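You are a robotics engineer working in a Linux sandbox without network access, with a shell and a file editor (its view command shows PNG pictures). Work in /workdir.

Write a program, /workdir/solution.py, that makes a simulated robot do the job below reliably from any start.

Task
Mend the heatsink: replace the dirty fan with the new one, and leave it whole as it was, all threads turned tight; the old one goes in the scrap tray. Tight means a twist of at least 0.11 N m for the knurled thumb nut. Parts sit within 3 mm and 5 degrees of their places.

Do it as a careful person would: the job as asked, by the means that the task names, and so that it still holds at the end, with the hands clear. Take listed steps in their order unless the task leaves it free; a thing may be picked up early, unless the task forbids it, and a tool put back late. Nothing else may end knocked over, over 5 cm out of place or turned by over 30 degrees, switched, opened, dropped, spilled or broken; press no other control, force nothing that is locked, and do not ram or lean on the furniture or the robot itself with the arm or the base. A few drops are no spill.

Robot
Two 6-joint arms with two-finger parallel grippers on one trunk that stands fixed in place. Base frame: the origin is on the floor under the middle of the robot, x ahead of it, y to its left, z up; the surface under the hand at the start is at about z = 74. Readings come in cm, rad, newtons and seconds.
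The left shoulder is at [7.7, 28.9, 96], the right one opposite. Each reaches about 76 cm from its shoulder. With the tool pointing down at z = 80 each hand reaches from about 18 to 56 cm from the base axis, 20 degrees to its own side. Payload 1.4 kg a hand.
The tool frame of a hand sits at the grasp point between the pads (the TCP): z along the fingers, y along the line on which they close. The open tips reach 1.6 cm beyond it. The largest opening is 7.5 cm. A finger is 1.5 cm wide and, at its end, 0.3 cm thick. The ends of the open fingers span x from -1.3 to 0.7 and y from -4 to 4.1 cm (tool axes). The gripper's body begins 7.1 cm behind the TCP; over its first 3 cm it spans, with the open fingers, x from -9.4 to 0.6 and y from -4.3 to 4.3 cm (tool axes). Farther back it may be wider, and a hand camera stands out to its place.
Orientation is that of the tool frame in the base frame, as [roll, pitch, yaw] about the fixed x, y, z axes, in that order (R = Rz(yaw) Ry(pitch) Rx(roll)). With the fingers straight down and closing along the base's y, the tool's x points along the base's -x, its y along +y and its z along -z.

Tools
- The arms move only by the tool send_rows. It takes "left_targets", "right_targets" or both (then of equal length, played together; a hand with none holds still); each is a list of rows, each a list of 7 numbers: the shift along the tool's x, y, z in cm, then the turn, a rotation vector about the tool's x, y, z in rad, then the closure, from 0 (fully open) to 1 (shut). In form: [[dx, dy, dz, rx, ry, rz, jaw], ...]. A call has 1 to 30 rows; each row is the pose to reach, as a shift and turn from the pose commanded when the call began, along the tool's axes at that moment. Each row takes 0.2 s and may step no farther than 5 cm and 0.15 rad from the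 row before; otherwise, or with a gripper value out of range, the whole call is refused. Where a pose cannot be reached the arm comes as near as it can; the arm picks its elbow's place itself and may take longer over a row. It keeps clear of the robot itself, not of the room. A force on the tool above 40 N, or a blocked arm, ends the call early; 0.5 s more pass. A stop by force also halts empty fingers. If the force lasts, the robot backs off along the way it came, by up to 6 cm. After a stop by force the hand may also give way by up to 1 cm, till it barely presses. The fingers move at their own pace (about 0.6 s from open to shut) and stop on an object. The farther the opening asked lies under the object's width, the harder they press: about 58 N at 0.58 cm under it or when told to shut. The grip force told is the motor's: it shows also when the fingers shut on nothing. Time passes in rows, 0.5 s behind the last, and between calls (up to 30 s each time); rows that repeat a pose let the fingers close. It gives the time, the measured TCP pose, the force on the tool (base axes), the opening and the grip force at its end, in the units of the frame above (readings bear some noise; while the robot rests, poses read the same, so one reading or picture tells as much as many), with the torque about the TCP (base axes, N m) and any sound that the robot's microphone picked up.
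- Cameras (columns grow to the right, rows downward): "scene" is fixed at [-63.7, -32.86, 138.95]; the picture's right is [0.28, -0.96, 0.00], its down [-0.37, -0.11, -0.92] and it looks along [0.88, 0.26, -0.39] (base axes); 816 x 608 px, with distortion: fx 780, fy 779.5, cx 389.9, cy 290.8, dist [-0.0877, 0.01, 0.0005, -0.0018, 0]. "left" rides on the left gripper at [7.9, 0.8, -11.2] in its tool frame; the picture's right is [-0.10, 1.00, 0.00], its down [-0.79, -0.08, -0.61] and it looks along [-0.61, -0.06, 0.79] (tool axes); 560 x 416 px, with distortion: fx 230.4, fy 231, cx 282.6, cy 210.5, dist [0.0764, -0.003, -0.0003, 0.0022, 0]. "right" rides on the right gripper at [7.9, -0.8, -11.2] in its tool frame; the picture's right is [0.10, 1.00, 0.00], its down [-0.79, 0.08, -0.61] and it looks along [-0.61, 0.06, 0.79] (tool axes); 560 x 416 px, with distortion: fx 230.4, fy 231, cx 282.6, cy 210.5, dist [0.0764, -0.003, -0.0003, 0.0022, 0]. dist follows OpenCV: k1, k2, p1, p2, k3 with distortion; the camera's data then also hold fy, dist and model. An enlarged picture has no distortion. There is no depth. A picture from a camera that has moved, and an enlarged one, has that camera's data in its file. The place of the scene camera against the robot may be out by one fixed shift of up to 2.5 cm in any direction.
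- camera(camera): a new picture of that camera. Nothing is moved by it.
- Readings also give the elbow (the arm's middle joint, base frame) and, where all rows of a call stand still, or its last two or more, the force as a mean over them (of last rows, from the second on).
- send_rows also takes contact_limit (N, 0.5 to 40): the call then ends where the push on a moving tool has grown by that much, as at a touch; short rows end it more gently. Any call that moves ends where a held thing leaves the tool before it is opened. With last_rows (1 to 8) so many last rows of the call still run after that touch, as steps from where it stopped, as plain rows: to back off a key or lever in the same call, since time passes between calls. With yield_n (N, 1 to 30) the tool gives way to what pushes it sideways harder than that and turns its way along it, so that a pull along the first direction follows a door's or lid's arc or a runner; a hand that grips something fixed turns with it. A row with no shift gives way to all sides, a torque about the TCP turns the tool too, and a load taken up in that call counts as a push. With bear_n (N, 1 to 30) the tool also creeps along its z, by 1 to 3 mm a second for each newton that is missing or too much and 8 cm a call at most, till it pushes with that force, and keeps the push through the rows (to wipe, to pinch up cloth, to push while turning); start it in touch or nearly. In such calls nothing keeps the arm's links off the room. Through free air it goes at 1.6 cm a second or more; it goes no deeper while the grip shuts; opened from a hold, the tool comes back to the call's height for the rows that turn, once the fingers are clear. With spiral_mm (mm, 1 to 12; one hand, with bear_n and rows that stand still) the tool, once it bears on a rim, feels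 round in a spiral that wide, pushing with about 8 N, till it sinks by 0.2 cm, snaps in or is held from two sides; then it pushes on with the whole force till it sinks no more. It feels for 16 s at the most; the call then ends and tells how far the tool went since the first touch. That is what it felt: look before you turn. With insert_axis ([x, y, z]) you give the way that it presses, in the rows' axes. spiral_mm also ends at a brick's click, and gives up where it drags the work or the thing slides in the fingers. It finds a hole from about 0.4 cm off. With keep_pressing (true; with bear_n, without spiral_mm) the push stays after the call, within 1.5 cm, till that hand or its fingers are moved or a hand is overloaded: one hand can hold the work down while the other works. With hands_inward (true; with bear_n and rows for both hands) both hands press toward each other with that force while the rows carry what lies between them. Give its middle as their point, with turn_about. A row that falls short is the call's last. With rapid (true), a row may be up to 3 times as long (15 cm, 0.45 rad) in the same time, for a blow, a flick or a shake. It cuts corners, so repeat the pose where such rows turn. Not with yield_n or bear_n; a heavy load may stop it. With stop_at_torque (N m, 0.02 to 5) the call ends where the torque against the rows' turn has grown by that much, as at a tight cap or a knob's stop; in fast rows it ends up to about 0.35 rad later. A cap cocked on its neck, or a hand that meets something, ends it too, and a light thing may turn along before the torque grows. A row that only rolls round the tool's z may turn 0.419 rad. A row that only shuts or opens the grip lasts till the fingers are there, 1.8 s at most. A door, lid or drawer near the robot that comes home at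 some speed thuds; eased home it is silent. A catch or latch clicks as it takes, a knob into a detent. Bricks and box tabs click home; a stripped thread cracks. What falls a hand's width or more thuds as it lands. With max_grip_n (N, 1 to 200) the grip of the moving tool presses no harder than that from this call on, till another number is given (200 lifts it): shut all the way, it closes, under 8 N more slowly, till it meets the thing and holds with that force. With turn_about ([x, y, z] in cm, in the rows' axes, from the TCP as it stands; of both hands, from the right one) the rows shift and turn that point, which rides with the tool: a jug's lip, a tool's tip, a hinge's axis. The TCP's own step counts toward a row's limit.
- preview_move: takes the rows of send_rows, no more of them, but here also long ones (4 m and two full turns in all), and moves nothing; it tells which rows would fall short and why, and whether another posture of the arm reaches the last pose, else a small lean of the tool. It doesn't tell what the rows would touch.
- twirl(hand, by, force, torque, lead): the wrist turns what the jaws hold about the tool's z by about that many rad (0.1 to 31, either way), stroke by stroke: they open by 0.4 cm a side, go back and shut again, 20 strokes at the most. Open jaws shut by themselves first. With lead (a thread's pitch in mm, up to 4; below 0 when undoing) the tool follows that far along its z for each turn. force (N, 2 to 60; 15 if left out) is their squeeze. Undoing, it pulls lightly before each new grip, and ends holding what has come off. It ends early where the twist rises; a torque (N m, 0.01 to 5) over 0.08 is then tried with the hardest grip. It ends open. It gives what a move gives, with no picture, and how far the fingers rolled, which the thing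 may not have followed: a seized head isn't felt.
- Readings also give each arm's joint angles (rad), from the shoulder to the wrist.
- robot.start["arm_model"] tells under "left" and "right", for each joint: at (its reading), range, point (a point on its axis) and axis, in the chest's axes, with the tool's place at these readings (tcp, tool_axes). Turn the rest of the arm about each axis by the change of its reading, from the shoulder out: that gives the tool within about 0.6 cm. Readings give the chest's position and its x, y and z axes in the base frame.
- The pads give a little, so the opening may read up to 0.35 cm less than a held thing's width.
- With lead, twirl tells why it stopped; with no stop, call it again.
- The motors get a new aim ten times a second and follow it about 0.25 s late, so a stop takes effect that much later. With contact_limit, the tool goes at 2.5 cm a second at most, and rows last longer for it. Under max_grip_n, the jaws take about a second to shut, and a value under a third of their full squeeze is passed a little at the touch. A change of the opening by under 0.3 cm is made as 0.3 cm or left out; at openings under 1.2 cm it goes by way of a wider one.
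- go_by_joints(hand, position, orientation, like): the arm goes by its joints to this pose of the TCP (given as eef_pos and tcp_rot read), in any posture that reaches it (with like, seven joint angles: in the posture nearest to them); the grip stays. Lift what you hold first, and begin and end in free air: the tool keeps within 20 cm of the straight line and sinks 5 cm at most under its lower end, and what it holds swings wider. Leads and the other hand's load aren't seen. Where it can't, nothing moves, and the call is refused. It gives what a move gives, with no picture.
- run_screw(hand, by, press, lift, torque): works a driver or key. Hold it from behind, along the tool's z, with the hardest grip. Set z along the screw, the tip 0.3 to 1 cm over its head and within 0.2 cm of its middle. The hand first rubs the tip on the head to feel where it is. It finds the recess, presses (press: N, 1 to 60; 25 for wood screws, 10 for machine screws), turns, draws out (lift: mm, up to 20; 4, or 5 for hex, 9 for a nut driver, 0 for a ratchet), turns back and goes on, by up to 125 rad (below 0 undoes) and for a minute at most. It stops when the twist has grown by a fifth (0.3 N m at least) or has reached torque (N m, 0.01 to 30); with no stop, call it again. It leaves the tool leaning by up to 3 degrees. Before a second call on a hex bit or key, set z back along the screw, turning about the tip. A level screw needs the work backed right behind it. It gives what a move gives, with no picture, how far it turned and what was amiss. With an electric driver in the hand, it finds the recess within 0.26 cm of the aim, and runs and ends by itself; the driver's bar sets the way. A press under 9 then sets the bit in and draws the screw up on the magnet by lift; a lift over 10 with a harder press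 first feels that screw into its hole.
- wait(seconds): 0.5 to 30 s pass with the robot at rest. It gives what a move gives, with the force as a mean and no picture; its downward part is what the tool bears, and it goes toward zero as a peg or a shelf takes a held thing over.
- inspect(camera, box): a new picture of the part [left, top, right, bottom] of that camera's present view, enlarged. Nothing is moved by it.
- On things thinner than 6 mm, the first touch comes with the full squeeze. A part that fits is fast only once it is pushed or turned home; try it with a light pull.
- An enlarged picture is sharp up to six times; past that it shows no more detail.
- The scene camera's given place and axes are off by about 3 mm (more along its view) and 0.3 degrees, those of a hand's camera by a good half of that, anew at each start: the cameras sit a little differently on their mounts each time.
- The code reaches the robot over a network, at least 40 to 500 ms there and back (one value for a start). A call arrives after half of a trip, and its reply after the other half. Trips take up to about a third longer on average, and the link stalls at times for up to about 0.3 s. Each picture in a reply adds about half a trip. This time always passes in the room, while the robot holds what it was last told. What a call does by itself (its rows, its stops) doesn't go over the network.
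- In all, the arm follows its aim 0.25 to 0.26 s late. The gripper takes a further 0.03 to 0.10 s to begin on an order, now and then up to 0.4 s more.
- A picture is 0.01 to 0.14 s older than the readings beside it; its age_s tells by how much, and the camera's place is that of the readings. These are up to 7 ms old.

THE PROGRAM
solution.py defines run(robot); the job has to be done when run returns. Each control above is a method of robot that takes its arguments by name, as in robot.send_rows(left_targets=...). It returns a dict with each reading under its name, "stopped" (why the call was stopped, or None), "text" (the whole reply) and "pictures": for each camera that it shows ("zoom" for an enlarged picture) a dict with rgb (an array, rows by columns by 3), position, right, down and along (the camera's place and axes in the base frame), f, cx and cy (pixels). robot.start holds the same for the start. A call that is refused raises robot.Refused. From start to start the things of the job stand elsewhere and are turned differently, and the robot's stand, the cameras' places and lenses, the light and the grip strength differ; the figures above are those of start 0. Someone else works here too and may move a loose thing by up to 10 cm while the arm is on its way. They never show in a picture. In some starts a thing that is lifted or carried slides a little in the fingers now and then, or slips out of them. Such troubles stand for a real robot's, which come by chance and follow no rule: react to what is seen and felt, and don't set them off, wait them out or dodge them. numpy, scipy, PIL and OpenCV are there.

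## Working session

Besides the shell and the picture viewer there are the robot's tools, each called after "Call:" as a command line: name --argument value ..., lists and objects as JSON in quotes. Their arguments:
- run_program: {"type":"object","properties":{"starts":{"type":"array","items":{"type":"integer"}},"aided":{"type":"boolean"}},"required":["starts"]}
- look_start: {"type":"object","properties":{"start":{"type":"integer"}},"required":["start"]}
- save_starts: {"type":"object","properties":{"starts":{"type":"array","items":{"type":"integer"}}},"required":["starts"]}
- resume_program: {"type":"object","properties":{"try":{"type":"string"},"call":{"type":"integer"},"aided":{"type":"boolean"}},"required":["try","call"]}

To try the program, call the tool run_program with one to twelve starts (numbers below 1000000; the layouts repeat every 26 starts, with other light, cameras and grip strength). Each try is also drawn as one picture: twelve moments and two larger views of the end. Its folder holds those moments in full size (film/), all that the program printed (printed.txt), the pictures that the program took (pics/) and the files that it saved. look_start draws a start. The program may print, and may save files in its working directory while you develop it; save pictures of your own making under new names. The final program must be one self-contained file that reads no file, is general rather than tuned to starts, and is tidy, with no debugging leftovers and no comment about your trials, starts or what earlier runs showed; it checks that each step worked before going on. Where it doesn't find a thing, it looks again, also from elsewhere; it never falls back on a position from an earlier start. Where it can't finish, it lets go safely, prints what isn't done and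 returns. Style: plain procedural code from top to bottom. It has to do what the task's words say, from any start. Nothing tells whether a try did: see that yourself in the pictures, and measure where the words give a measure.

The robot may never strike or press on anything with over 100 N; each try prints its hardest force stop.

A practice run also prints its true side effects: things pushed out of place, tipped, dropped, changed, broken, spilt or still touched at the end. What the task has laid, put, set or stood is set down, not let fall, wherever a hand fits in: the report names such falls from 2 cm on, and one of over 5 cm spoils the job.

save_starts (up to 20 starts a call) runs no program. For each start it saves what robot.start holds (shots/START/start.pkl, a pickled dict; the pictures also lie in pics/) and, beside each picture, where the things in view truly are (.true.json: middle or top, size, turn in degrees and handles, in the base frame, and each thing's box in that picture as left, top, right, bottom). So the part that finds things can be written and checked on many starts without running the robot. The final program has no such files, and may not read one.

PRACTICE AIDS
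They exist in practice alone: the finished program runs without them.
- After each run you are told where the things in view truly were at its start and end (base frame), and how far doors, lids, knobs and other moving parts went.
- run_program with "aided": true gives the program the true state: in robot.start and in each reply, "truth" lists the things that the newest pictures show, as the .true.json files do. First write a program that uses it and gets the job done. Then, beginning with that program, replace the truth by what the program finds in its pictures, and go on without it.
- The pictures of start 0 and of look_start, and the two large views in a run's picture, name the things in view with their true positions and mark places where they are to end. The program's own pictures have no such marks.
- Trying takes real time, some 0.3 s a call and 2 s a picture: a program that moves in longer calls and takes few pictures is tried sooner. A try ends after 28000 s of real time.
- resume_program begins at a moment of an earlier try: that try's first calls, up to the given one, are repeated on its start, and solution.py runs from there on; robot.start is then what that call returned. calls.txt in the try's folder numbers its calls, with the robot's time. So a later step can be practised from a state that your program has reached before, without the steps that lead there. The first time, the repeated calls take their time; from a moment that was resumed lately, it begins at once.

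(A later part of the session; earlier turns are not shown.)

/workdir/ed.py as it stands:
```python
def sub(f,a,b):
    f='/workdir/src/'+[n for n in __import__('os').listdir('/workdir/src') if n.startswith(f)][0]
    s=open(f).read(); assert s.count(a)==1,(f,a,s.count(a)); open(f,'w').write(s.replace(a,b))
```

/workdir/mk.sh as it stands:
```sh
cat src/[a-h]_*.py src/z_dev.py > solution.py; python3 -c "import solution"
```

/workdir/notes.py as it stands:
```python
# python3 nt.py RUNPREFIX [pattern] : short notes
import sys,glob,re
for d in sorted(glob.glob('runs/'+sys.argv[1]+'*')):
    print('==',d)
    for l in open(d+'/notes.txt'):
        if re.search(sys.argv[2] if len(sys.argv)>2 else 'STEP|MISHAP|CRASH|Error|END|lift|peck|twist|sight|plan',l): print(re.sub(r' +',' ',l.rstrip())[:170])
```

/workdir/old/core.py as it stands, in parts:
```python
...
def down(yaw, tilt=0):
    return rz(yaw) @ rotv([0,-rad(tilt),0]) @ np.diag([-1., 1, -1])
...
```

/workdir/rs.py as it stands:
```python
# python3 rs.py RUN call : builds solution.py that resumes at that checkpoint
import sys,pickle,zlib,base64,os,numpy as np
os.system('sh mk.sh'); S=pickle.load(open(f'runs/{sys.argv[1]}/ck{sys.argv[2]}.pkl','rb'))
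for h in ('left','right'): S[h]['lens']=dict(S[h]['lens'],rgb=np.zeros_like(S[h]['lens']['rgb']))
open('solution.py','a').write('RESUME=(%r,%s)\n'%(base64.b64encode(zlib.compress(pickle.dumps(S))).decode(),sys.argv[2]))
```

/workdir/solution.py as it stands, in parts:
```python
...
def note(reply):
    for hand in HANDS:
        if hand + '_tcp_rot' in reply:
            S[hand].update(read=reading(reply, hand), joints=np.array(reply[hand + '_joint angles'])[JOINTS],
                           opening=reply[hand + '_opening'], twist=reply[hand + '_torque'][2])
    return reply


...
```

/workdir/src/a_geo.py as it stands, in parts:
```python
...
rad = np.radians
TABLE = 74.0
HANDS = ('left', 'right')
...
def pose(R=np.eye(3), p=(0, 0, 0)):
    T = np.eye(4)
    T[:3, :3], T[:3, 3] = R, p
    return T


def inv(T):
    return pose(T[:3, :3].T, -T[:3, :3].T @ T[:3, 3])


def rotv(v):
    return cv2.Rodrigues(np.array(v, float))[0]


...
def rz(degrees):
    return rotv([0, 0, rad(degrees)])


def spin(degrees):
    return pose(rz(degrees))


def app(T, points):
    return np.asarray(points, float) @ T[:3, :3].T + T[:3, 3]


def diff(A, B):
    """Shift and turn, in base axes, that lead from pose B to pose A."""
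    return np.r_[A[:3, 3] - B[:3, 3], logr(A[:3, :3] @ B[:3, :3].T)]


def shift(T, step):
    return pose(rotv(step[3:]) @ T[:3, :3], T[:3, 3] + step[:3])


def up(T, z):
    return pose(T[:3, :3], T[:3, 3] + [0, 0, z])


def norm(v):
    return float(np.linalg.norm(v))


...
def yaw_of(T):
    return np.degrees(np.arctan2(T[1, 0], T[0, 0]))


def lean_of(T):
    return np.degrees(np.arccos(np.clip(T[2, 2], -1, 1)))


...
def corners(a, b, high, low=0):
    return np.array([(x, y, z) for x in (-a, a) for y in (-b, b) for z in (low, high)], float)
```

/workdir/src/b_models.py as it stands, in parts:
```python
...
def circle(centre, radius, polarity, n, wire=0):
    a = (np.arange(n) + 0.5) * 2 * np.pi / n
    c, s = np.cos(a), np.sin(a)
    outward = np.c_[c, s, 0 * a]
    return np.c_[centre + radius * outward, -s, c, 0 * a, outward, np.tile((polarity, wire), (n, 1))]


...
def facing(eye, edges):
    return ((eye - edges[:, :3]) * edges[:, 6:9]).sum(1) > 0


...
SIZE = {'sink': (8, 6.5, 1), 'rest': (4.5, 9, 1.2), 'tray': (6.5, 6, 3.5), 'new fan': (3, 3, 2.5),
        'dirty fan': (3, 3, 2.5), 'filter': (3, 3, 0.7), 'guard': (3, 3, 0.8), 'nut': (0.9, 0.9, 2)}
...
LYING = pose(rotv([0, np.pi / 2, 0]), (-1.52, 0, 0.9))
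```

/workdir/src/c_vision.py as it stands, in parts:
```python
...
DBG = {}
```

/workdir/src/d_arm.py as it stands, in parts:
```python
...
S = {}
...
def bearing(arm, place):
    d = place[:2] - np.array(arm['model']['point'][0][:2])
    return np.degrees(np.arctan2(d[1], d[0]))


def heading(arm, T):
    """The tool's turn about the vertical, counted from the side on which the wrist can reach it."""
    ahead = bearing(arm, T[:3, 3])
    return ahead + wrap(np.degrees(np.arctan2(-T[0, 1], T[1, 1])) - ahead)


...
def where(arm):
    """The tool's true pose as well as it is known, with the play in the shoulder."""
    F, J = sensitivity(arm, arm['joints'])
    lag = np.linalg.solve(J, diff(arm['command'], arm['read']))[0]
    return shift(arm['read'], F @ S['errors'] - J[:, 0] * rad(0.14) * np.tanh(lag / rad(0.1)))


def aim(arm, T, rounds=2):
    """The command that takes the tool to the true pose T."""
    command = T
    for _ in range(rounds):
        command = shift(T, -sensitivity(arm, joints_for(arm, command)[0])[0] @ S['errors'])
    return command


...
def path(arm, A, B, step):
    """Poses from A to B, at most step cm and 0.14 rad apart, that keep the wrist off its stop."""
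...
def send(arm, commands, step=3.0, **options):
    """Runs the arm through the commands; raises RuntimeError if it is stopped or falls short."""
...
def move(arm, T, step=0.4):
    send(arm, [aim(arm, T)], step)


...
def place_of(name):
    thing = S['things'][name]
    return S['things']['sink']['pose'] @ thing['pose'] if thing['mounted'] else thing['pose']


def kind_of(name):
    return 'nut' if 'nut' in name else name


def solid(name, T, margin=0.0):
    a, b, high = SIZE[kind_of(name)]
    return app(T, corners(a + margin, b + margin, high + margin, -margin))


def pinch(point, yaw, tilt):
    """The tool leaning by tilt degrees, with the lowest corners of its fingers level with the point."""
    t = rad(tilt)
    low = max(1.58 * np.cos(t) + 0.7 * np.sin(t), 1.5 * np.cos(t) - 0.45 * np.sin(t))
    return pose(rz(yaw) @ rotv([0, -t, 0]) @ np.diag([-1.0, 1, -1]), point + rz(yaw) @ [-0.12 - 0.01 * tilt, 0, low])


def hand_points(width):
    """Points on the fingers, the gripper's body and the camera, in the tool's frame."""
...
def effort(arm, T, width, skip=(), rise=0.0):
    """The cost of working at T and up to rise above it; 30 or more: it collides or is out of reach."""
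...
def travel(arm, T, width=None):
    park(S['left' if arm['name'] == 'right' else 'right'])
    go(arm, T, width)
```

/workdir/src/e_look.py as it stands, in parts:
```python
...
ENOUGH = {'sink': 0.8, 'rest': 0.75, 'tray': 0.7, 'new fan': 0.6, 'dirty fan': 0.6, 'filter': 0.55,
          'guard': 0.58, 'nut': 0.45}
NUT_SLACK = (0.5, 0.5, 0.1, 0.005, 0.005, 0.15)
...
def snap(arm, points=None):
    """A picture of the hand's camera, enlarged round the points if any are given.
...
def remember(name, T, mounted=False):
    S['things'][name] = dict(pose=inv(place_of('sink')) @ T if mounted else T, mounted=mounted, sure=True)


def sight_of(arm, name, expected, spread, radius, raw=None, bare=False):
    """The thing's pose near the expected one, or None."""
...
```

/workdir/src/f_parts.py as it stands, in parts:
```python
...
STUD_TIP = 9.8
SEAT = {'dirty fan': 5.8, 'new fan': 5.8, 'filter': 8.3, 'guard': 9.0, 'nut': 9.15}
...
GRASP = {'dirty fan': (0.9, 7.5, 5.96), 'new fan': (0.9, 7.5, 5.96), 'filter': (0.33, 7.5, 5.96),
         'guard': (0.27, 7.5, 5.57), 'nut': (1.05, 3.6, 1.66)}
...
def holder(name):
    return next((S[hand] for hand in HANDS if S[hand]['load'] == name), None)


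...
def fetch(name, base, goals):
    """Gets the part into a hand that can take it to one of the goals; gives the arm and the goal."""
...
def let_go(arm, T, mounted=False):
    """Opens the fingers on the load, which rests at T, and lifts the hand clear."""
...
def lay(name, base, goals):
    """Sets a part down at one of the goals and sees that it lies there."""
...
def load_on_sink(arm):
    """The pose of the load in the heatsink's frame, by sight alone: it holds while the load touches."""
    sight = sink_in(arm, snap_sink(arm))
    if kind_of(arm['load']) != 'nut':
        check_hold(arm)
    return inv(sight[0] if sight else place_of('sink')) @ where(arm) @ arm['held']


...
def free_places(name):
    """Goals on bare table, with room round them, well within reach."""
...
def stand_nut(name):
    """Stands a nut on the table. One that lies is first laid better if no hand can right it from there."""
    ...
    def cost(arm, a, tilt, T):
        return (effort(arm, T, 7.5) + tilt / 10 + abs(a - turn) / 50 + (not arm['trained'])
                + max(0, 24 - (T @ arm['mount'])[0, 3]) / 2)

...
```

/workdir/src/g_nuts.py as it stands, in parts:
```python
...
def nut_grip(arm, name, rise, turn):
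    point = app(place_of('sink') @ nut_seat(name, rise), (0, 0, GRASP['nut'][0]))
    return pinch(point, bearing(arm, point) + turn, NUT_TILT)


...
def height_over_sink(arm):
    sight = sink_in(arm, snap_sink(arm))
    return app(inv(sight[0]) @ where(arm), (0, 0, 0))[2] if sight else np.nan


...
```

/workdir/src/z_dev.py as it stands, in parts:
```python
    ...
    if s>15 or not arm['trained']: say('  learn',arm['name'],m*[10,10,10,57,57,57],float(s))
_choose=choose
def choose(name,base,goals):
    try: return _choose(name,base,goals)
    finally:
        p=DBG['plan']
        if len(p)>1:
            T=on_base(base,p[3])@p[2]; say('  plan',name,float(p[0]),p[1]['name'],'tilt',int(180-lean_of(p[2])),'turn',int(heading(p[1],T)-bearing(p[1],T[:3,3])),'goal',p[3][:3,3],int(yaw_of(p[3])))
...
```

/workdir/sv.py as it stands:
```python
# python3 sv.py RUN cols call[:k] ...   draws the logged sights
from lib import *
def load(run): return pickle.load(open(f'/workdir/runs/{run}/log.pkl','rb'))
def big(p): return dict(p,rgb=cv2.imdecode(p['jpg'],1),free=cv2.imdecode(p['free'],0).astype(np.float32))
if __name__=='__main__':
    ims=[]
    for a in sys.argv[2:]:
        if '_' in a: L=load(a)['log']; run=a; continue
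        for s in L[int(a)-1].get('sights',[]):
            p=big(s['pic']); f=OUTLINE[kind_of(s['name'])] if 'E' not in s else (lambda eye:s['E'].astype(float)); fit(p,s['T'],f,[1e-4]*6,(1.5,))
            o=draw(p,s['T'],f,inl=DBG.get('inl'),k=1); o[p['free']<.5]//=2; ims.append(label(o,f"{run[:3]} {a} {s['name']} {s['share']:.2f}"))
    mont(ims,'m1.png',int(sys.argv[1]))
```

```bash
cd /workdir; mkdir -p old/c7; cp src/* old/c7/; cat > e1.py <<'E'
from ed import sub
# ---- shelf
sub('d','''def rise_needed(T, points, skip=(), gap=0.8):
    """How much higher than T the points must be to clear the things and the robot's shelf by gap.
    The robot itself keeps the bulk of the wrist farther from the shelf than that."""
    points, shelf, need = app(T, points), pose(p=(0, 0, TABLE)), 0.0
    boxes = [(points, shelf, (15, 45, 12)), (app(T, corners(6.3, 4.3, -10, -13) - [5.7, 0, 0]), shelf, (16.7, 45, 14.5))]
    for name, thing in S['things'].items():
        if name not in skip and not thing['mounted'] and name not in (S['left']['load'], S['right']['load']):
            sizes = [(8, 6.5, 1), (6, 4.2, 5.8), (3.4, 3.4, 11.6)] if name == 'sink' else [SIZE[kind_of(name)]]
            level = pose(rz(yaw_of(thing['pose'])), thing['pose'][:3, 3])
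            boxes += [(points, level, size) for size in sizes]
    for places, frame, (a, b, high) in boxes:
        local = app(inv(frame), places)
        over = (abs(local[:, 0]) < a + gap) & (abs(local[:, 1]) < b + gap)
        if over.any():
            need = max(need, high + gap - local[over, 2].min())
    return need
''','''def bulk(arm, width):
    points = hand_points(width)
    return np.vstack([points, solid(arm['load'], arm['held'])]) if arm['load'] else points


def rise_needed(T, points, skip=(), gap=0.8):
    """How much higher than T the points must be to clear the things by gap."""
    need = 0.0
    for name, thing in S['things'].items():
        if name not in skip and not thing['mounted'] and name not in (S['left']['load'], S['right']['load']):
            local = app(inv(pose(rz(yaw_of(thing['pose'])), thing['pose'][:3, 3])) @ T, points)
            for a, b, high in [(8, 6.5, 1), (6, 4.2, 5.8), (3.4, 3.4, 11.6)] if name == 'sink' else [SIZE[kind_of(name)]]:
                over = (abs(local[:, 0]) < a + gap) & (abs(local[:, 1]) < b + gap)
                need = max(need, high + gap - local[over, 2].min(initial=99))
    return need


def into_shelf(T, points, gap=0.0, low=-9.0):
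    """How far those points that are more than low above the table reach past the front of the robot's
    shelf, which overhangs the table. The robot itself keeps the bulk of the wrist farther from it."""
    wrist, depth = corners(6.3, 4.3, -10, -13) - [5.7, 0, 0], 0.0
    for places, front, top in ((app(T, points), 15.8, 12.8), (app(T, wrist), 17.5, 15.3)):
        level = (places[:, 2] > TABLE + low) & (places[:, 2] < TABLE + top + gap)
        depth = max(depth, front + gap - places[level, 0].min(initial=99))
    return depth


def before_shelf(T, points):
    """T, drawn forward as far as it takes for the points to pass the shelf on their way up or down."""
    return shift(T, np.r_[into_shelf(T, points, 1.5), 0, 0, 0, 0, 0])
''')
sub('d','''    hit = rise_needed(T, points, skip)
''','''    hit = rise_needed(T, points, skip) + 2 * into_shelf(T, points, low=5.5)
''')
sub('d','''            + abs(heading(arm, T) - bearing(arm, T[:3, 3])) / 150 + max(0, 17 - (T @ arm['mount'])[0, 3]) / 3)''',
'''            + abs(heading(arm, T) - bearing(arm, T[:3, 3])) / 150 + max(0, 17 - (T @ arm['mount'])[0, 3]) / 3
            + 3 * into_shelf(T, points))''')
sub('d','''    start = where(arm)
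    points = hand_points(max(arm['opening'], width or 0))
    if arm['load']:
        points = np.vstack([points, solid(arm['load'], arm['held'])])
    way = [start] + path(arm, start, T, 1.5)
    z = np.array([X[2, 3] + rise_needed(X, points, gap=1.5) for X in way])
''','''    start, points = where(arm), bulk(arm, max(arm['opening'], width or 0))
    way = [start] + path(arm, start, T, 1.5)
    z = np.array([X[2, 3] + max(rise_needed(X, points, gap=1.5),
                                next(z for z in range(40) if not into_shelf(up(X, z), points, 0.7))) for X in way])
''')
sub('f','''        travel(arm, up(planned @ grasp, 3.5), GRASP[kind][1])
''','''        travel(arm, before_shelf(up(planned @ grasp, 3.5), hand_points(GRASP[kind][1])), GRASP[kind][1])
''')
sub('f','''    move(arm, up(place_of(name) @ grasp, 0.6))
''','''    send(arm, [aim(arm, up(place_of(name) @ grasp, z)) for z in (2.0, 0.6)], 0.4)
''')
sub('f','''> (0.2 if kind == 'filter' else 0.35):''','''> min(0.5, GRASP[kind][0] - 0.1 * (kind == 'filter')):''')
sub('f','''    move(arm, up(part @ grasp, STUD_TIP + 1.2 - SEAT[kind] if mounted else 2.5), 0.25)
''','''    raised = up(part @ grasp, STUD_TIP + 1.2 - SEAT[kind] if mounted else 2.5)
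    send(arm, [aim(arm, T) for T in (up(part @ grasp, 1.0), before_shelf(raised, bulk(arm, arm['opening'])))], 0.25)
''')
# ---- hold
sub('e','''    seen = sight_of(arm, name, tool @ arm['held'], slack, 1.0, raw, bare=True)
    if seen is not None:
        arm['held'] = inv(tool) @ seen
''','''    raw, best = raw or snap(arm, solid(name, tool @ arm['held'], 1.4)), (0, arm['held'])
    for pitch in (0,) if kind_of(name) == 'nut' else (0, -10, 10, -20, 20, -30, 30):
        seen = sight_of(arm, name, tool @ pose(rotv([0, rad(pitch), 0])) @ arm['held'], slack, 1.5 if pitch else 1.0, raw, bare=True)
        if seen is not None and S['share'] > best[0] + 0.05:
            best = S['share'], inv(tool) @ seen
        if best[0] > ENOUGH[kind_of(name)] + 0.08:
            break
    arm['held'] = best[1]
''')
sub('e','''    S['picture'] = picture
''','''    S.update(picture=picture, share=share)
''')
# ---- nuts that rest otherwise
sub('b','''LYING = pose(rotv([0, np.pi / 2, 0]), (-1.52, 0, 0.9))''','''LYING = pose(rotv([0, np.pi / 2, 0]), (-1.52, 0, 0.9))
HEAD_DOWN = pose(rotv([0, np.pi, 0]), (0, 0, 2.04))''')
sub('b','''    return np.vstack([rim[facing(eye, rim) != (eye[2] > 2)], under''','''    if eye[2] < -0.6 * norm(eye):
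        return np.vstack([top[facing(eye, top)], under, foot, circle((0, 0, 0), 0.21, 0, 12), flanks, stem[::2]])
    return np.vstack([rim[facing(eye, rim) != (eye[2] > 2)], under''')
E
python3 e1.py; sed -n '/first nut/,$p' runs/038_start320/notes.txt | grep -n "" | sed -n '/\[49[0-9]\]/,+32p' | cut -c1-150 | head -50
```

```text
147:[492]   peck [ 2.37  0.49 -1.3 ] [   1.03   -0.11 -163.83] hover [ 0.63 -0.21  0.7 ]
148:[499]   sight first nut  0.42 [ 2.69 -6.9  -0.05 -0.01 -0.    0.  ]
149:[499] MISHAP the first nut does not show on its stud @ put_on_nut tighten come_to_nut nut_rise
150:[506]   sight first nut  0.33 [ 2.41 -6.64  0.16  0.01 -0.01  0.  ]
151:[506] MISHAP the first nut does not show on its stud @ put_on_nut tighten come_to_nut nut_rise
152:[513]   sight first nut  0.38 [ 2.84 -5.32 -0.09 -0.01  0.    0.  ]
153:[513] MISHAP the first nut does not show on its stud @ put_on_nut tighten come_to_nut nut_rise
154:[520]   sight first nut  0.36 [ 3.17 -6.06 -0.05 -0.01 -0.    0.  ]
155:[520] MISHAP the first nut does not show on its stud @ put_on_nut tighten come_to_nut nut_rise
156:[527]   sight first nut  0.38 [ 3.22 -5.85 -0.04  0.   -0.01 -0.  ]
157:[527] MISHAP the first nut does not show on its stud @ put_on_nut tighten come_to_nut nut_rise
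158:[534]   sight first nut  0.41 [ 2.94 -5.47 -0.09 -0.   -0.    0.  ]
159:[534] MISHAP the first nut does not show on its stud @ put_on_nut tighten come_to_nut nut_rise
160:[541]   sight first nut  0.37 [ 3.16 -6.97 -0.02  0.01 -0.    0.  ]
161:[541] MISHAP the first nut does not show on its stud @ put_on_nut tighten come_to_nut nut_rise
162:[548]   sight first nut  0.35 [ 3.08 -5.84 -0.01 -0.01 -0.    0.  ]
163:[548] MISHAP the first nut does not show on its stud @ put_on_nut tighten come_to_nut nut_rise
164:[555]   sight first nut  0.32 [ 3.27 -5.84 -0.07 -0.    0.    0.  ]
165:[555] MISHAP the first nut does not show on its stud @ put_on_nut tighten come_to_nut nut_rise
166:[562]   sight first nut  0.33 [ 0.33 -3.45 -0.13  0.   -0.    0.  ]
167:[567] END 1216.99 72.44
```

```bash
cd /workdir; cat > e2.py <<'E'
from ed import sub
sub('f','''> min(0.5, GRASP[kind][0] - 0.1 * (kind == 'filter')):''','''> GRASP[kind][3]:''')
sub('f','''# How high above a part's foot the fingers end, how wide they open for it, and what they read on it.
GRASP = {'dirty fan': (0.9, 7.5, 5.96), 'new fan': (0.9, 7.5, 5.96), 'filter': (0.33, 7.5, 5.96),
         'guard': (0.27, 7.5, 5.57), 'nut': (1.05, 3.6, 1.66)}
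NUT_TILT = 13
''','''# How high above a part's foot the fingers end, how wide they open for it, what they read on it,
# and by how much they may miss that height.
GRASP = {'dirty fan': (0.9, 7.5, 5.96, 0.5), 'new fan': (0.9, 7.5, 5.96, 0.5), 'filter': (0.33, 7.5, 5.96, 0.22),
         'guard': (0.27, 7.5, 5.57, 0.35), 'nut': (1.05, 3.6, 1.66, 0.35)}
NUT_TILT = 13
''')
sub('f','''def grasps_on(name):
    """The tool's poses on a part, each with a cost. A nut that lies is taken at a slant to stand it up."""
    kind = kind_of(name)
    if lies(place_of(name)):
        grips = [((0.65, 0, 0.45), 0, -37), ((0.25, 0, 0.3), 180, 51)] + [((0, 0, 0.3), a, t) for a in (0, 180) for t in (0, 20)]
        return [(0, inv(LYING) @ pinch(np.array(point), side, tilt)) for point, side, tilt in grips]
    return [(abs(tilt - 10) / 15, pinch(np.array([0, 0, GRASP[kind][0]]), side, tilt))
            for tilt in ((NUT_TILT, 0, 26, -20) if kind == 'nut' else (8, 0, 16, 24, 31, 37, -10, -22, -34))
            for side in range(0, 360, 45 if kind == 'nut' else 90)]
''','''def slants(resting):
    """The grasps with which the hand can tip a nut by a quarter turn toward standing."""
    grips = (((0.65, 0, 0.45), 0, -37), ((0.25, 0, 0.3), 180, 51)) if resting is LYING else [
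        (rz(side) @ (x, 0, 0.25), side, tilt) for x, tilt in ((0.6, -38), (-0.2, 52)) for side in (0, 180)]
    return [inv(resting) @ pinch(np.array(point), side, tilt) for point, side, tilt in grips]


def grasps_on(name):
    """The tool's poses on a part, each with a cost. Close to the shelf, a fan may be taken off its middle."""
    kind, T = kind_of(name), place_of(name)
    if kind == 'nut' and not stands(T):
        resting = LYING if lies(T) else HEAD_DOWN
        plain = [inv(resting) @ pinch(np.array([0, 0, 0.3]), side, tilt) for side in (0, 180) for tilt in (0, 20)]
        return [(0, grasp) for grasp in slants(resting) + plain]
    return [(abs(tilt - 10) / 15 + 3 * abs(x), pinch(rz(side) @ (x, 0, GRASP[kind][0]), side, tilt))
            for tilt in ((NUT_TILT, 0, 26, -20) if kind == 'nut' else (8, 0, 16, 24, 31, 37, -10, -22, -34))
            for side in range(0, 360, 45 if kind == 'nut' else 90)
            for x in ((0, -1.8, 1.8) if 'fan' in kind and T[0, 3] < 20 else (0,))]
''')
sub('a','''def lies(T):
    return lean_of(T) > 45
''','''def stands(T):
    return lean_of(T) < 45


def lies(T):
    return 45 <= lean_of(T) < 135
''')
sub('f','''def stand_nut(name):
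    """Stands a nut on the table. One that lies is first laid better if no hand can right it from there."""
    for _ in range(3):
        goals = free_places(name)
        slants = [grasp for _, grasp in grasps_on(name)[:2]] if lies(place_of(name)) else []
        lay(name, None, goals + [(cost + 15 + min(effort(S[hand], T @ LYING @ grasp, 3.6, (name,), 3.5) for hand in HANDS),
                                  T @ LYING) for grasp in slants for cost, T in goals[:40]])
        if not lies(place_of(name)):
            return
    raise RuntimeError('the %s cannot be stood up' % name)
''','''def stand_nut(name):
    """Stands a nut on the table. One that has fallen over is first laid better if no hand can right it at once."""
    def tipping(T, resting):
        return min(effort(S[hand], T @ grasp, 3.6, (name,), 3.5) for hand in HANDS for grasp in slants(resting))

    for _ in range(4):
        now, goals, fallen = place_of(name), free_places(name), []
        if not stands(now):
            fallen = [(cost + 15 + tipping(T @ LYING, LYING), T @ LYING) for cost, T in goals[:40]]
        if not stands(now) and not lies(now):
            fallen += [(cost + 25, T @ HEAD_DOWN) for cost, T in goals[:16]]
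            if not holder(name):
                remember(name, min((now @ spin(a) for a in range(0, 180, 30)), key=lambda T: tipping(T, HEAD_DOWN)))
        lay(name, None, goals + fallen)
        if stands(place_of(name)):
            return
    raise RuntimeError('the %s cannot be stood up' % name)
''')
sub('f','''for resting in ([np.eye(4), LYING] if kind == 'nut' else [np.eye(4)])]''','''for resting in (np.eye(4), LYING, HEAD_DOWN)[:3 if kind == 'nut' else 1]]''')
sub('f','''    move(arm, up(target @ inv(arm['held']), -0.4), 0.25)
    let_go(arm, target)''','''    move(arm, up(target @ inv(arm['held']), -0.8 if 'nut' in name and stands(target) else -0.4), 0.25)
    let_go(arm, target)''')
sub('f','''    """Looks for a part on the stack, if it was last there, and then in widening rings on the table."""
    kind, last = kind_of(name), place_of(name)
''','''    """Looks for a part on the stack, if it was last there, and then in widening rings on the table.
    A faint sight on the stack counts only if the table shows nothing."""
    kind, last, faint = kind_of(name), place_of(name), None
''')
sub('f','''            seen = sight_of(arm, name, up(seat, 0.2), NUT_SLACK if kind == 'nut' else (1, 1, 1, 0.2, 0.2, 0.2),
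                            0.5 if kind == 'nut' else 2.5)
            if seen is not None:
                return remember(name, seen, mounted=True)
''','''            faint = sight_of(arm, name, up(seat, 0.2), NUT_SLACK if kind == 'nut' else (1, 1, 1, 0.2, 0.2, 0.2),
                             0.5 if kind == 'nut' else 2.5)
            if faint is not None and S['share'] > 0.6:
                return remember(name, faint, mounted=True)
''')
sub('f','''    raise RuntimeError('the %s is nowhere to be seen' % name)
''','''    if faint is None:
        raise RuntimeError('the %s is nowhere to be seen' % name)
    remember(name, faint, mounted=True)
''')
sub('f','''    arm, goal = fetch(name, 'sink', goals)
    while abs(yaw_of(goal)) > 1 and S['detours'].count(name) < 2:
        S['detours'].append(name)
        lay(name, None, [(cost + abs(yaw_of(inv(place_of('sink')) @ T)) / 15, T) for cost, T in free_places(name)])
        arm, goal = fetch(name, 'sink', goals)
''','''    if needs_new_grip(name) or plan_for(name, 'sink', goals)[0] >= 100:
        lay_ready(name)
    arm, goal = fetch(name, 'sink', goals)
    while abs(yaw_of(goal)) > 1 and S['detours'].count(name) < 2:
        S['detours'].append(name)
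        lay_ready(name)
        arm, goal = fetch(name, 'sink', goals)
''')
sub('f','''def mount(name):''','''def needs_new_grip(name):
    return holder(name) and S['tries'] in (2, 5, 8)


def lay_ready(name):
    lay(name, None, [(cost + abs(yaw_of(inv(place_of('sink')) @ T)) / 15, T) for cost, T in free_places(name)])


def mount(name):''')
sub('f','''def choose(name, base, goals):
    """The arm, its pose on the part and the goal that cost least. Goals are (extra cost, pose on base)."""''','''def plan_for(name, base, goals):
    """The least cost, with its arm, its pose on the part and its goal. Goals are (extra cost, pose on base)."""''')
sub('f','''    DBG['plan'] = plan
    if plan[0] >= 100:
        raise RuntimeError('no arm can take the %s there' % name)
    return plan
''','''    DBG['plan'] = plan
    return plan


def choose(name, base, goals):
    plan = plan_for(name, base, goals)
    if plan[0] >= 100:
        raise RuntimeError('no arm can take the %s there' % name)
    return plan[1:]
''')
sub('f','''        _, arm, _, goal = choose(name, base, goals)''','''        arm, _, goal = choose(name, base, goals)''')
sub('f','''        _, arm, grasp, goal = choose(name, base, goals)''','''        arm, grasp, goal = choose(name, base, goals)''')
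sub('h','''    for tries in range(10):
        try:
''','''    for tries in range(10):
        S['tries'] = tries
        try:
''')
sub('g','''    if lies(place_of(name)):
        stand_nut(name)''','''    if needs_new_grip(name) or not stands(place_of(name)):
        stand_nut(name)''')
sub('g','''def unscrew(name):''','''def comes_away(arm, raised):
    """Whether the hand, with its fingers shut on a nut, follows a light pull up to the raised pose."""
    low = height_over_sink(arm)
    move(arm, raised, 0.2)
    gain = height_over_sink(arm) - low
    DBG['lift'](gain)
    return gain > 0.35


def unscrew(name):''')
sub('g','''            low = height_over_sink(arm)
            move(arm, nut_grip(arm, name, rise + 0.9, span), 0.2)
            gain = height_over_sink(arm) - low
            DBG['lift'](gain)
            if gain > 0.35:
                break
''','''            if comes_away(arm, nut_grip(arm, name, rise + 0.9, span)):
                break
''')
sub('g','''    """Sets a nut on its stud and gives it a first stroke under a light push."""''','''    """Sets a nut on its stud, gives it a first stroke under a light push and tries it with a light pull."""''')
sub('g','''    stroke = [aim(arm, pivot @ spin(-a) @ inv(arm['held'])) for a in np.linspace(0, first - last, 25)]
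    send(arm, stroke[1:])
    part = load_on_sink(arm)
    DBG['peck'](part, goal)
    if part[2, 3] > STUD_TIP - 0.11 or norm(diff(part, goal)[:2]) > 0.5:
        send(arm, stroke[::-1])
        raise RuntimeError('the %s has not taken the thread' % name)
''','''    stroke = [pivot @ spin(-a) @ inv(arm['held']) for a in np.linspace(0, first - last, 25)]
    send(arm, [aim(arm, T) for T in stroke[1:]])
    DBG['peck'](load_on_sink(arm), goal)
    if comes_away(arm, up(stroke[-1], 1.35)):
        raise RuntimeError('the %s has not taken the thread' % name)
    move(arm, up(stroke[-1], 0.3), 0.3)
''')
E
python3 e2.py; python3 rs.py 038_start320 464; grep -n "^49[0-9]" runs/038_start320/calls.txt | cut -c1-120
```

```text
490:490 916.4 s send_rows
491:491 917.8 s wait
492:492 917.9 s inspect
493:493 919.2 s send_rows
494:494 921.0 s send_rows
495:495 922.3 s send_rows
496:496 929.0 s send_rows
497:497 930.6 s send_rows
498:498 937.0 s send_rows
499:499 937.1 s inspect
```

```bash
cd /workdir; cat > rs.py <<'E'
# python3 rs.py RUN ck [call [code]] : builds solution.py that resumes with that checkpoint's state (call must be a picture or wait)
import sys,pickle,zlib,base64,os,numpy as np
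os.system('sh mk.sh')
from sv import *
S.update(pickle.load(open(f'runs/{sys.argv[1]}/ck{sys.argv[2]}.pkl','rb')))
n=sys.argv[3] if len(sys.argv)>3 else sys.argv[2]
if n!=sys.argv[2]:
    L=load(sys.argv[1])['log']
    for l in L[int(sys.argv[2]):int(n)]:
        note(l['r'])
        for h in HANDS:
            if h+'_targets' in l['kw']: S[h]['width']=7.5*(1-l['kw'][h+'_targets'][-1][6])
    for h in HANDS: S[h]['command']=L[int(n)-1]['cmd'][h]
if len(sys.argv)>4: exec(sys.argv[4])
for h in ('left','right'): S[h]['lens']=dict(S[h]['lens'],rgb=np.zeros_like(S[h]['lens']['rgb']))
open('solution.py','a').write('RESUME=(%r,%s)\n'%(base64.b64encode(zlib.compress(pickle.dumps(dict(S)))).decode(),n))
E
sed -i "s/^_choose=choose/_choose=plan_for/; s/^def choose(name,base,goals):/def plan_for(name,base,goals):/" src/z_dev.py
python3 rs.py 038_start320 464 499 "S['things']['first nut']=dict(pose=nut_seat('first nut',0.35),mounted=True,sure=False)"
```

```text
(no output)
```

Call:
resume_program --try "038_start320" --call 499

```text
start 320: the program ran to its end; ended at 1714 s after 353 calls; force stops 0; side effects: none; picture: runs/039_start320/film.png
truly, at the start (base frame, cm): new fan middle [25.4, -2.7, 75.2], turned -25.0 degrees; dust filter middle [41.7, 2.1, 82.6], turned -135.0 degrees; wire guard middle [41.7, 2.1, 83.4], turned -135.0 degrees; knurled thumb nut middle [41.7, 5.7, 84.1], turned -135.0 degrees; knurled thumb nut middle [41.7, -1.4, 84.1], turned -135.0 degrees; dirty fan middle [41.7, 2.1, 81.0], turned -135.0 degrees; cool scrap top [53.4, 16.6, 74.4], turned -135.0 degrees; brown parts box lid flap middle [24.0, -20.5, 74.1], turned to 0.0 degrees (shut 90.0, open 0.0); copper heatsink middle [41.7, 2.1, 78.9], turned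 -135.0 degrees; ribbed parts rest middle [37.1, -15.9, 74.6], turned -135.0 degrees; brown parts box lid middle [17.5, -27.0, 74.1], turned to 0.0 degrees (shut 90.0, open 0.0); scrap tray middle [53.4, 16.6, 75.7], turned -135.0 degrees; brown parts box right lid wing middle [25.3, -34.3, 74.1], turned to 0.0 degrees (shut 90.0, open 0.0); brown parts box back wall middle [10.6, -33.9, 74.1], turned to -0.0 degrees (shut 90.0, open 0.0); brown parts box right back ear middle [18.9, -42.2, 74.1], turned to 0.0 degrees (shut 90.0, open 0.0)
truly, at the end (base frame, cm): new fan middle [41.7, 2.1, 81.0], turned -135.0 degrees; dust filter middle [41.6, 2.1, 82.6], turned -135.0 degrees; wire guard middle [41.6, 2.1, 83.4], turned -135.0 degrees; knurled thumb nut middle [41.7, 5.7, 84.1], turned 112.0 degrees; knurled thumb nut middle [41.7, -1.4, 84.1], turned 56.0 degrees; dirty fan middle [53.4, 16.5, 75.6], turned -135.0 degrees; cool scrap top [53.4, 16.6, 74.4], turned -135.0 degrees; brown parts box right lid wing middle [25.3, -34.3, 74.1], turned to 0.0 degrees (shut 90.0, open 0.0); brown parts box right back ear middle [18.9, -42.2, 74.1], turned to 0.0 degrees (shut 90.0, open 0.0); brown parts box lid middle [17.5, -27.0, 74.1], turned to 0.0 degrees (shut 90.0, open 0.0); brown parts box lid flap middle [24.0, -20.5, 74.1], turned to 0.0 degrees (shut 90.0, open 0.0); brown parts box back wall middle [10.6, -33.9, 74.1], turned to -0.0 degrees (shut 90.0, open 0.0); brown parts box right side middle [11.7, -49.4, 74.1], turned to 0.0 degrees (shut 90.0, open 0.0); ribbed parts rest middle [37.1, -15.9, 74.6], turned -135.0 degrees; leaflet middle [25.9, -67.8, 87.3], turned -138.0 degrees; door lever middle [60.9, 62.5, 102.1], turned to -0.0 degrees (shut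 0.0, open 40.0)
truly, parts that move: brown parts box lid flap turns from 90 (shut) to 0 (open) degrees: 0 at the start, 0 to 0 on the way, 0 at the end; brown parts box lid turns from 90 (shut) to 0 (open) degrees: 0 at the start, 0 to 0 on the way, 0 at the end; brown parts box right lid wing turns from 90 (shut) to 0 (open) degrees: 0 at the start, 0 to 0 on the way, 0 at the end; brown parts box back wall turns from 90 (shut) to 0 (open) degrees: -0 at the start, -0 to -0 on the way, -0 at the end; brown parts box right back ear turns from 90 (shut) to 0 (open) degrees: 0 at the start, 0 to 0 on the way, 0 at the end; brown parts box right side turns from 90 (shut) to 0 (open) degrees: 0 at the start, 0 to 0 on the way, 0 at the end; door lever turns from 0 (shut) to 40 (open) degrees: -0 at the start, -0 to -0 on the way, -0 at the end
```

```bash
cd /workdir; python3 notes.py 039 '.' | grep -v stroke | cut -c1-140 | head -90
```

```text
== runs/039_start320
[499] STEP tighten the first nut 1052 None
[506] hunt first nut 0.41 [39.41 4.08 75.92] 89
[507] hunt first nut 0.38 [33.56 0.73 75.88] 90
[508] hunt first nut 0.21 [53.22 10.16 75.32] 89
[511] hunt first nut 0.80 [38.16 15.79 76.03] 179
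[512] hunt first nut 0.21 [54.41 10.72 75.3 ] 90
[513] hunt first nut 0.34 [44.45 -0.84 75.92] 89
[516] hunt first nut 0.71 [38.23 15.94 76.1 ] 179
[516] plan first nut 17.37 right tilt 128 turn -43 goal [ 37.57 -31.07 74.9 ] 135
[521] sight first nut 0.75 [-0.97 0.22 -0.3 0.11 0. 3.08]
[523] sight first nut 0.79 [ 0.04 2.84 -0.71 0.01 -0. 0.46]
[528] grasp [-0.31 0.68 -0.29]
[532] sight first nut held 0.82 [ 0.05 -0.47 -0.32 0.15 0.17 -0. ]
[536] sight first nut 0.50 [-9.51 2.86 -0.23 -0.01 -0.01 0.63]
[536] plan first nut 1.61 right tilt 39 turn -82 goal [ 39. -33.5 74. ] 90
[539] sight first nut 0.75 [ 8.33 -7.55 -0.68 -0.08 -0.09 -0.68]
[541] sight first nut 0.84 [ 0.38 -0.6 -0.21 -0.08 -0.05 -0.36]
[545] grasp [ 0.09 -2.84 0.54]
[548] sight first nut held 0.61 [-0.58 -0.73 0.08 0.38 -0.18 -0. ]
[552] sight first nut 0.51 [ 1.69 -1.43 0.22 -0.03 -0.02 0.48]
[552] plan first nut 0.37 right tilt 12 turn 0 goal [2.5 2.5 9.15] 90
[555] sight first nut 0.83 [ 1.66 1.96 -1.33 -0.02 0.1 2.89]
[557] sight first nut 0.96 [-0.2 0.12 -0.71 -0.02 0.11 0.81]
[561] grasp [-1.28 1.19 -0.53]
[569] sight first nut held 0.80 [-1.03 1.31 0.16 0.27 -0.07 -0. ]
[578] peck [ 0.18 0.76 -2.88] [-0.13 -0.72 0.16] hover [0.01 0.5 0.3 ]
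[581] peck [ 0.51 -1.35 -3.02] [ 1.22 -0.79 -163.75] hover [0.01 0.5 0.3 ]
[586] lift -0.02
[610] sink share 0.00 0.84
[626] sink share 0.00 0.85
[641] sink share 0.00 0.82
[651] sink share 0.00 0.85
[659] sink share 0.00 0.82
[666] sink share 0.00 0.83
[673] sink share 0.00 0.82
[680] sink share 0.00 0.84
[698] twist 0.05 [0.08 0.1 0.11 0.17 0.22 0.18 0.17]
[700] STEP tighten the second nut 1680 1387.80
[700] plan second nut 0.24 right tilt 12 turn 5 goal [-2.5 -2.5 9.15] 0
[704] sight second nut 0.92 [ 0.65 -0.85 -1.93 -0.04 0.16 4.1 ]
[706] sight second nut 0.94 [ 0.45 0.23 0.39 -0.02 0.05 1.53]
[711] grasp [-0.29 0.09 -0.78]
[715] sink share 0.85 0.88
[716] sight second nut held 0.67 [-0.82 1.2 -0.85 -0.08 -0.15 -0. ]
[724] peck [ 0.97 0.96 -1.96] [ 0.11 -0.13 0.16] hover [-0.04 1.53 1.59]
[726] peck [ 0.94 -2.67 -3.82] [ 0.06 -1.39 -178.5 ] hover [-0.04 1.53 1.59]
[729] lift -0.00
[734] sink share 0.80 0.83
[743] sink share 0.83 0.82
[752] sink share 0.82 0.84
[769] sink share 0.72 0.80
[792] sink share 0.83 0.81
[821] sink share 0.71 0.79
[845] twist -0.01 [0.04 0.14 0.18 0.19 0.23 0.25]
[852] END 1091.84 67.26
```

```bash
cd /workdir; python3 rs.py 038_start319 307 307; cat >> solution.py <<'E'
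_mount=mount
def mount(name):
    if name!='new fan': raise SystemError('stop')
    _mount(name)
E
```

```text
(no output)
```

Call:
resume_program --try "038_start319" --call 307

```text
start 319: the program ran to its end; ended at 700 s after 39 calls; force stops 0; side effects: none; picture: runs/040_start319/film.png
truly, at the start (base frame, cm): new fan middle [19.5, -11.9, 75.2], turned -116.0 degrees; dust filter middle [38.2, -1.4, 82.6], turned -135.0 degrees; wire guard middle [38.2, -1.4, 83.4], turned -135.0 degrees; knurled thumb nut middle [38.2, 2.1, 84.1], turned -135.0 degrees; knurled thumb nut middle [38.2, -4.9, 84.1], turned -135.0 degrees; dirty fan middle [38.2, -1.4, 81.0], turned -135.0 degrees; cool scrap top [49.8, 13.1, 74.4], turned -135.0 degrees; copper heatsink middle [38.2, -1.4, 78.9], turned -135.0 degrees; ribbed parts rest middle [33.6, -19.4, 74.6], turned -135.0 degrees; brown parts box lid flap middle [20.5, -24.0, 74.1], turned to 0.0 degrees (shut 90.0, open 0.0); scrap tray middle [49.8, 13.1, 75.7], turned -135.0 degrees; brown parts box lid middle [14.0, -30.6, 74.1], turned to 0.0 degrees (shut 90.0, open 0.0); brown parts box right lid wing middle [21.7, -37.9, 74.1], turned to 0.0 degrees (shut 90.0, open 0.0); leaflet middle [63.9, -25.7, 87.3], turned -131.0 degrees
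truly, at the end (base frame, cm): new fan middle [38.2, -1.4, 81.0], turned -135.0 degrees; dust filter middle [36.6, -22.2, 75.5], turned -135.0 degrees; wire guard middle [30.9, -16.4, 75.4], turned -135.0 degrees; knurled thumb nut middle [47.5, -13.9, 75.0], turned 155.0 degrees; knurled thumb nut middle [30.0, 5.9, 75.0], turned -165.0 degrees; dirty fan middle [50.1, 13.5, 75.6], turned -136.0 degrees; cool scrap top [49.8, 13.1, 74.4], turned -135.0 degrees; copper heatsink middle [38.2, -1.4, 78.9], turned -135.0 degrees; scrap tray middle [49.8, 13.1, 75.7], turned -135.0 degrees; ribbed parts rest middle [33.6, -19.4, 74.6], turned -135.0 degrees; brown parts box lid flap middle [20.5, -24.0, 74.1], turned to 0.0 degrees (shut 90.0, open 0.0); leaflet middle [63.9, -25.7, 87.3], turned -131.0 degrees; brown parts box lid middle [14.0, -30.6, 74.1], turned to 0.0 degrees (shut 90.0, open 0.0); brown parts box right lid wing middle [21.7, -37.9, 74.1], turned to 0.0 degrees (shut 90.0, open 0.0); door middle [36.9, 79.3, 99.9], turned to 0.0 degrees (shut 0.0, open 100.0)
truly, parts that move: brown parts box lid flap turns from 90 (shut) to 0 (open) degrees: 0 at the start, 0 to 0 on the way, 0 at the end; brown parts box lid turns from 90 (shut) to 0 (open) degrees: 0 at the start, 0 to 0 on the way, 0 at the end; brown parts box right lid wing turns from 90 (shut) to 0 (open) degrees: 0 at the start, 0 to 0 on the way, 0 at the end; brown parts box right back ear turns from 90 (shut) to 0 (open) degrees: 0 at the start, 0 to 0 on the way, 0 at the end; brown parts box right side turns from 90 (shut) to 0 (open) degrees: 0 at the start, 0 to 0 on the way, 0 at the end; door turns from 0 (shut) to 100 (open) degrees: 0 at the start, 0 to 0 on the way, 0 at the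 end; brown parts box left lid wing turns from 90 (shut) to 0 (open) degrees: 0 at the start, 0 to 0 on the way, 0 at the end; brown parts box left side turns from 90 (shut) to 0 (open) degrees: 0 at the start, 0 to 0 on the way, 0 at the end
CRASH SystemError('stop')
```

```bash
cd /workdir; python3 notes.py 040 '.' | grep -v stroke | cut -c1-140 | head -30; python3 rs.py 038_start318 357 366 "S['things']['new fan']['sure']=False; S['right']['trained']=True"; cat >> solution.py <<'E'
_mount=mount
def mount(name):
    if name!='new fan': raise SystemError('stop')
    _mount(name)
E
```

```text
== runs/040_start319
[307] STEP mount the new fan 705 None
[311] sight new fan 0.90 [ 0.21 -0.69 1.16 -0.23 0.26 0.18]
[311] label [0.94 0.09 0.36 0.09]
[311] plan new fan 3.56 right tilt 21 turn -87 goal [0. 0. 5.8] 0
[311] plan new fan 3.56 right tilt 21 turn -87 goal [0. 0. 5.8] 0
[316] sight new fan 0.83 [-0.9 0.08 0.47 -0.08 -0.13 -0.05]
[318] sight new fan 0.79 [ 0.12 -0.01 -0.47 0.2 0.03 0.02]
[322] grasp [-1.15 0.74 -0.99]
[327] sight new fan held 0.86 [-0.63 0.78 0.93 0.25 0.15 0.49]
[336] sight new fan held 0.85 [ 0.31 -0.38 -0.26 0.03 -0. -0.08]
[336] peck [ 0.33 -0.56 -1.92] [-0.23 -0.38 -0.32] hover [-1.17 1.94 -0.26]
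[339] sight new fan held 0.86 [-0.31 0.7 0.23 0. -0. 0. ]
[339] peck [ 0.53 -0.17 -4.22] [ 0.01 -0.09 0.15] hover [-1.17 1.94 -0.26]
[342] sight new fan held 0.80 [ 0.61 -1.28 -0.04 -0.14 -0.03 -0.23]
[342] peck [ 0.15 -0.36 -39.67] [-0.25 -0.13 0.02] hover [-1.17 1.94 -0.26]
[346] sight new fan 0.79 [ 0.3 -0.57 0.32 0.13 -0.33 -0.04]
[346] STEP mount the filter 763 None
[346] CRASH Traceback (most recent call last):
 File "solution.py", line 1611, in run
 try: _run(robot)
 ~~~~^^^^^^^
 File "solution.py", line 1548, in run
 attempt(*steps[0][1:])
 ~~~~~~~^^^^^^^^^^^^^^^
 File "solution.py", line 1505, in attempt
 return step(*arguments)
 File "solution.py", line 1619, in mount
 if name!='new fan': raise SystemError('stop')
 ^^^^^^^^^^^^^^^^^^^^^^^^^
```

Call:
resume_program --try "038_start318" --call 366

```text
start 318: the program ran to its end; ended at 831 s after 59 calls; force stops 0; side effects: none; picture: runs/041_start318/film.png
truly, at the start (base frame, cm): new fan middle [23.5, -5.9, 75.2], turned -145.0 degrees; dust filter middle [38.2, -1.4, 82.6], turned -135.0 degrees; wire guard middle [38.2, -1.4, 83.4], turned -135.0 degrees; knurled thumb nut middle [38.2, 2.1, 84.1], turned -135.0 degrees; knurled thumb nut middle [38.2, -4.9, 84.1], turned -135.0 degrees; dirty fan middle [38.2, -1.4, 81.0], turned -135.0 degrees; cool scrap top [49.9, 13.1, 74.4], turned -135.0 degrees; copper heatsink middle [38.2, -1.4, 78.9], turned -135.0 degrees; ribbed parts rest middle [33.6, -19.4, 74.6], turned -135.0 degrees; brown parts box lid flap middle [20.5, -24.0, 74.1], turned to 0.0 degrees (shut 90.0, open 0.0); scrap tray middle [49.9, 13.1, 75.7], turned -135.0 degrees; brown parts box lid middle [14.0, -30.6, 74.1], turned to 0.0 degrees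 (shut 90.0, open 0.0); brown parts box right lid wing middle [21.7, -37.9, 74.1], turned to 0.0 degrees (shut 90.0, open 0.0); brown parts box left back ear middle [-1.2, -29.2, 74.1], turned to 0.0 degrees (shut 90.0, open 0.0); brown parts box back wall middle [7.1, -37.4, 74.1], turned to -0.0 degrees (shut 90.0, open 0.0)
truly, at the end (base frame, cm): new fan middle [15.9, -10.3, 75.2], turned -148.0 degrees; dust filter middle [36.5, -22.4, 75.5], turned -135.0 degrees; wire guard middle [30.8, -16.7, 75.4], turned -135.0 degrees; knurled thumb nut middle [26.8, 2.2, 75.0], turned 103.0 degrees; knurled thumb nut middle [46.5, -17.8, 75.0], turned 148.0 degrees; dirty fan middle [49.9, 13.0, 75.6], turned -45.0 degrees; cool scrap top [49.9, 13.1, 74.4], turned -135.0 degrees; brown parts box right lid wing middle [21.7, -37.9, 74.1], turned to 0.0 degrees (shut 90.0, open 0.0); brown parts box right back ear middle [15.3, -45.7, 74.1], turned to 0.0 degrees (shut 90.0, open 0.0); brown parts box lid middle [14.0, -30.6, 74.1], turned to 0.0 degrees (shut 90.0, open 0.0); brown parts box lid flap middle [20.5, -24.0, 74.1], turned to 0.0 degrees (shut 90.0, open 0.0); brown parts box back wall middle [7.1, -37.4, 74.1], turned to -0.0 degrees (shut 90.0, open 0.0); ribbed parts rest middle [33.6, -19.4, 74.6], turned -135.0 degrees; leaflet middle [23.6, -68.1, 87.3], turned -135.0 degrees; brown parts box left lid wing middle [6.7, -22.8, 74.1], turned to 0.0 degrees (shut 90.0, open 0.0); door lever middle [57.3, 58.9, 102.1], turned to -0.0 degrees (shut 0.0, open 40.0)
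truly, parts that move: brown parts box lid flap turns from 90 (shut) to 0 (open) degrees: 0 at the start, 0 to 0 on the way, 0 at the end; brown parts box lid turns from 90 (shut) to 0 (open) degrees: 0 at the start, 0 to 0 on the way, 0 at the end; brown parts box right lid wing turns from 90 (shut) to 0 (open) degrees: 0 at the start, 0 to 0 on the way, 0 at the end; brown parts box left back ear turns from 90 (shut) to 0 (open) degrees: 0 at the start, 0 to 0 on the way, 0 at the end; brown parts box back wall turns from 90 (shut) to 0 (open) degrees: -0 at the start, -0 to -0 on the way, -0 at the end; door lever turns from 0 (shut) to 40 (open) degrees: -0 at the start, -0 to -0 on the way, -0 at the end; door turns from 0 (shut) to 100 (open) degrees: 0 at the start, 0 to 0 on the way, 0 at the end; brown parts box left side turns from 90 (shut) to 0 (open) degrees: 0 at the start, 0 to 0 on the way, 0 at the end
Trying again: left hand out of reach, approached as far as the arm can
Trying again: right hand out of reach, approached as far as the arm can
Trying again: left hand out of reach, approached as far as the arm can
Trying again: left hand out of reach, approached as far as the arm can
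Trying again: left hand out of reach, approached as far as the arm can
Trying again: left hand out of reach, approached as far as the arm can
Trying again: left hand out of reach, approached as far as the arm can
Trying again: left hand out of reach, approached as far as the arm can
Trying again: left hand out of reach, approached as far as the arm can
Giving up: left hand out of reach, approached as far as the arm can. Not done: mount the new fan, mount the filter, mount the guard, tighten the first nut, tighten the second nut.
```

```bash
cd /workdir; python3 notes.py 041 '.' | grep -v stroke | cut -c1-170 | head -60
```

```text
== runs/041_start318
[366] STEP mount the new fan 739 None
[372] hunt new fan 0.61 [17.1 -9.96 74.07] 1
[373] MISHAP left hand out of reach, approached as far as the arm can @ mount mount read_hub look_at travel go send
[380] MISHAP right hand out of reach, approached as far as the arm can @ mount mount read_hub look_at travel go send
[388] sight new fan 0.75 [-0.8 0.18 2.66 0.78 0.71 -0.72]
[388] label [0.92 0.09 0.44 0.1 ]
[388] plan new fan 11.05 left tilt 21 turn 86 goal [0. 0. 5.8] 0
[388] plan new fan 11.05 left tilt 21 turn 86 goal [0. 0. 5.8] 0
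[389] MISHAP left hand out of reach, approached as far as the arm can @ mount mount fetch travel go send
[391] plan new fan 11.88 left tilt 34 turn 88 goal [0. 0. 5.8] 0
[391] plan new fan 11.88 left tilt 34 turn 88 goal [0. 0. 5.8] 0
[394] MISHAP left hand out of reach, approached as far as the arm can @ mount mount fetch travel go send
[396] plan new fan 11.88 left tilt 34 turn 88 goal [0. 0. 5.8] 0
[396] plan new fan 11.88 left tilt 34 turn 88 goal [0. 0. 5.8] 0
[399] MISHAP left hand out of reach, approached as far as the arm can @ mount mount fetch travel go send
[401] plan new fan 11.88 left tilt 34 turn 88 goal [0. 0. 5.8] 0
[401] plan new fan 11.88 left tilt 34 turn 88 goal [0. 0. 5.8] 0
[404] MISHAP left hand out of reach, approached as far as the arm can @ mount mount fetch travel go send
[406] MISHAP left hand out of reach, approached as far as the arm can @ recover lift send
[408] MISHAP left hand out of reach, approached as far as the arm can @ recover lift send
[410] plan new fan 11.88 left tilt 34 turn 88 goal [0. 0. 5.8] 0
[410] plan new fan 11.88 left tilt 34 turn 88 goal [0. 0. 5.8] 0
[413] MISHAP left hand out of reach, approached as far as the arm can @ mount mount fetch travel go send
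[415] plan new fan 11.88 left tilt 34 turn 88 goal [0. 0. 5.8] 0
[415] plan new fan 11.88 left tilt 34 turn 88 goal [0. 0. 5.8] 0
[425] END 99.98 21.84
```

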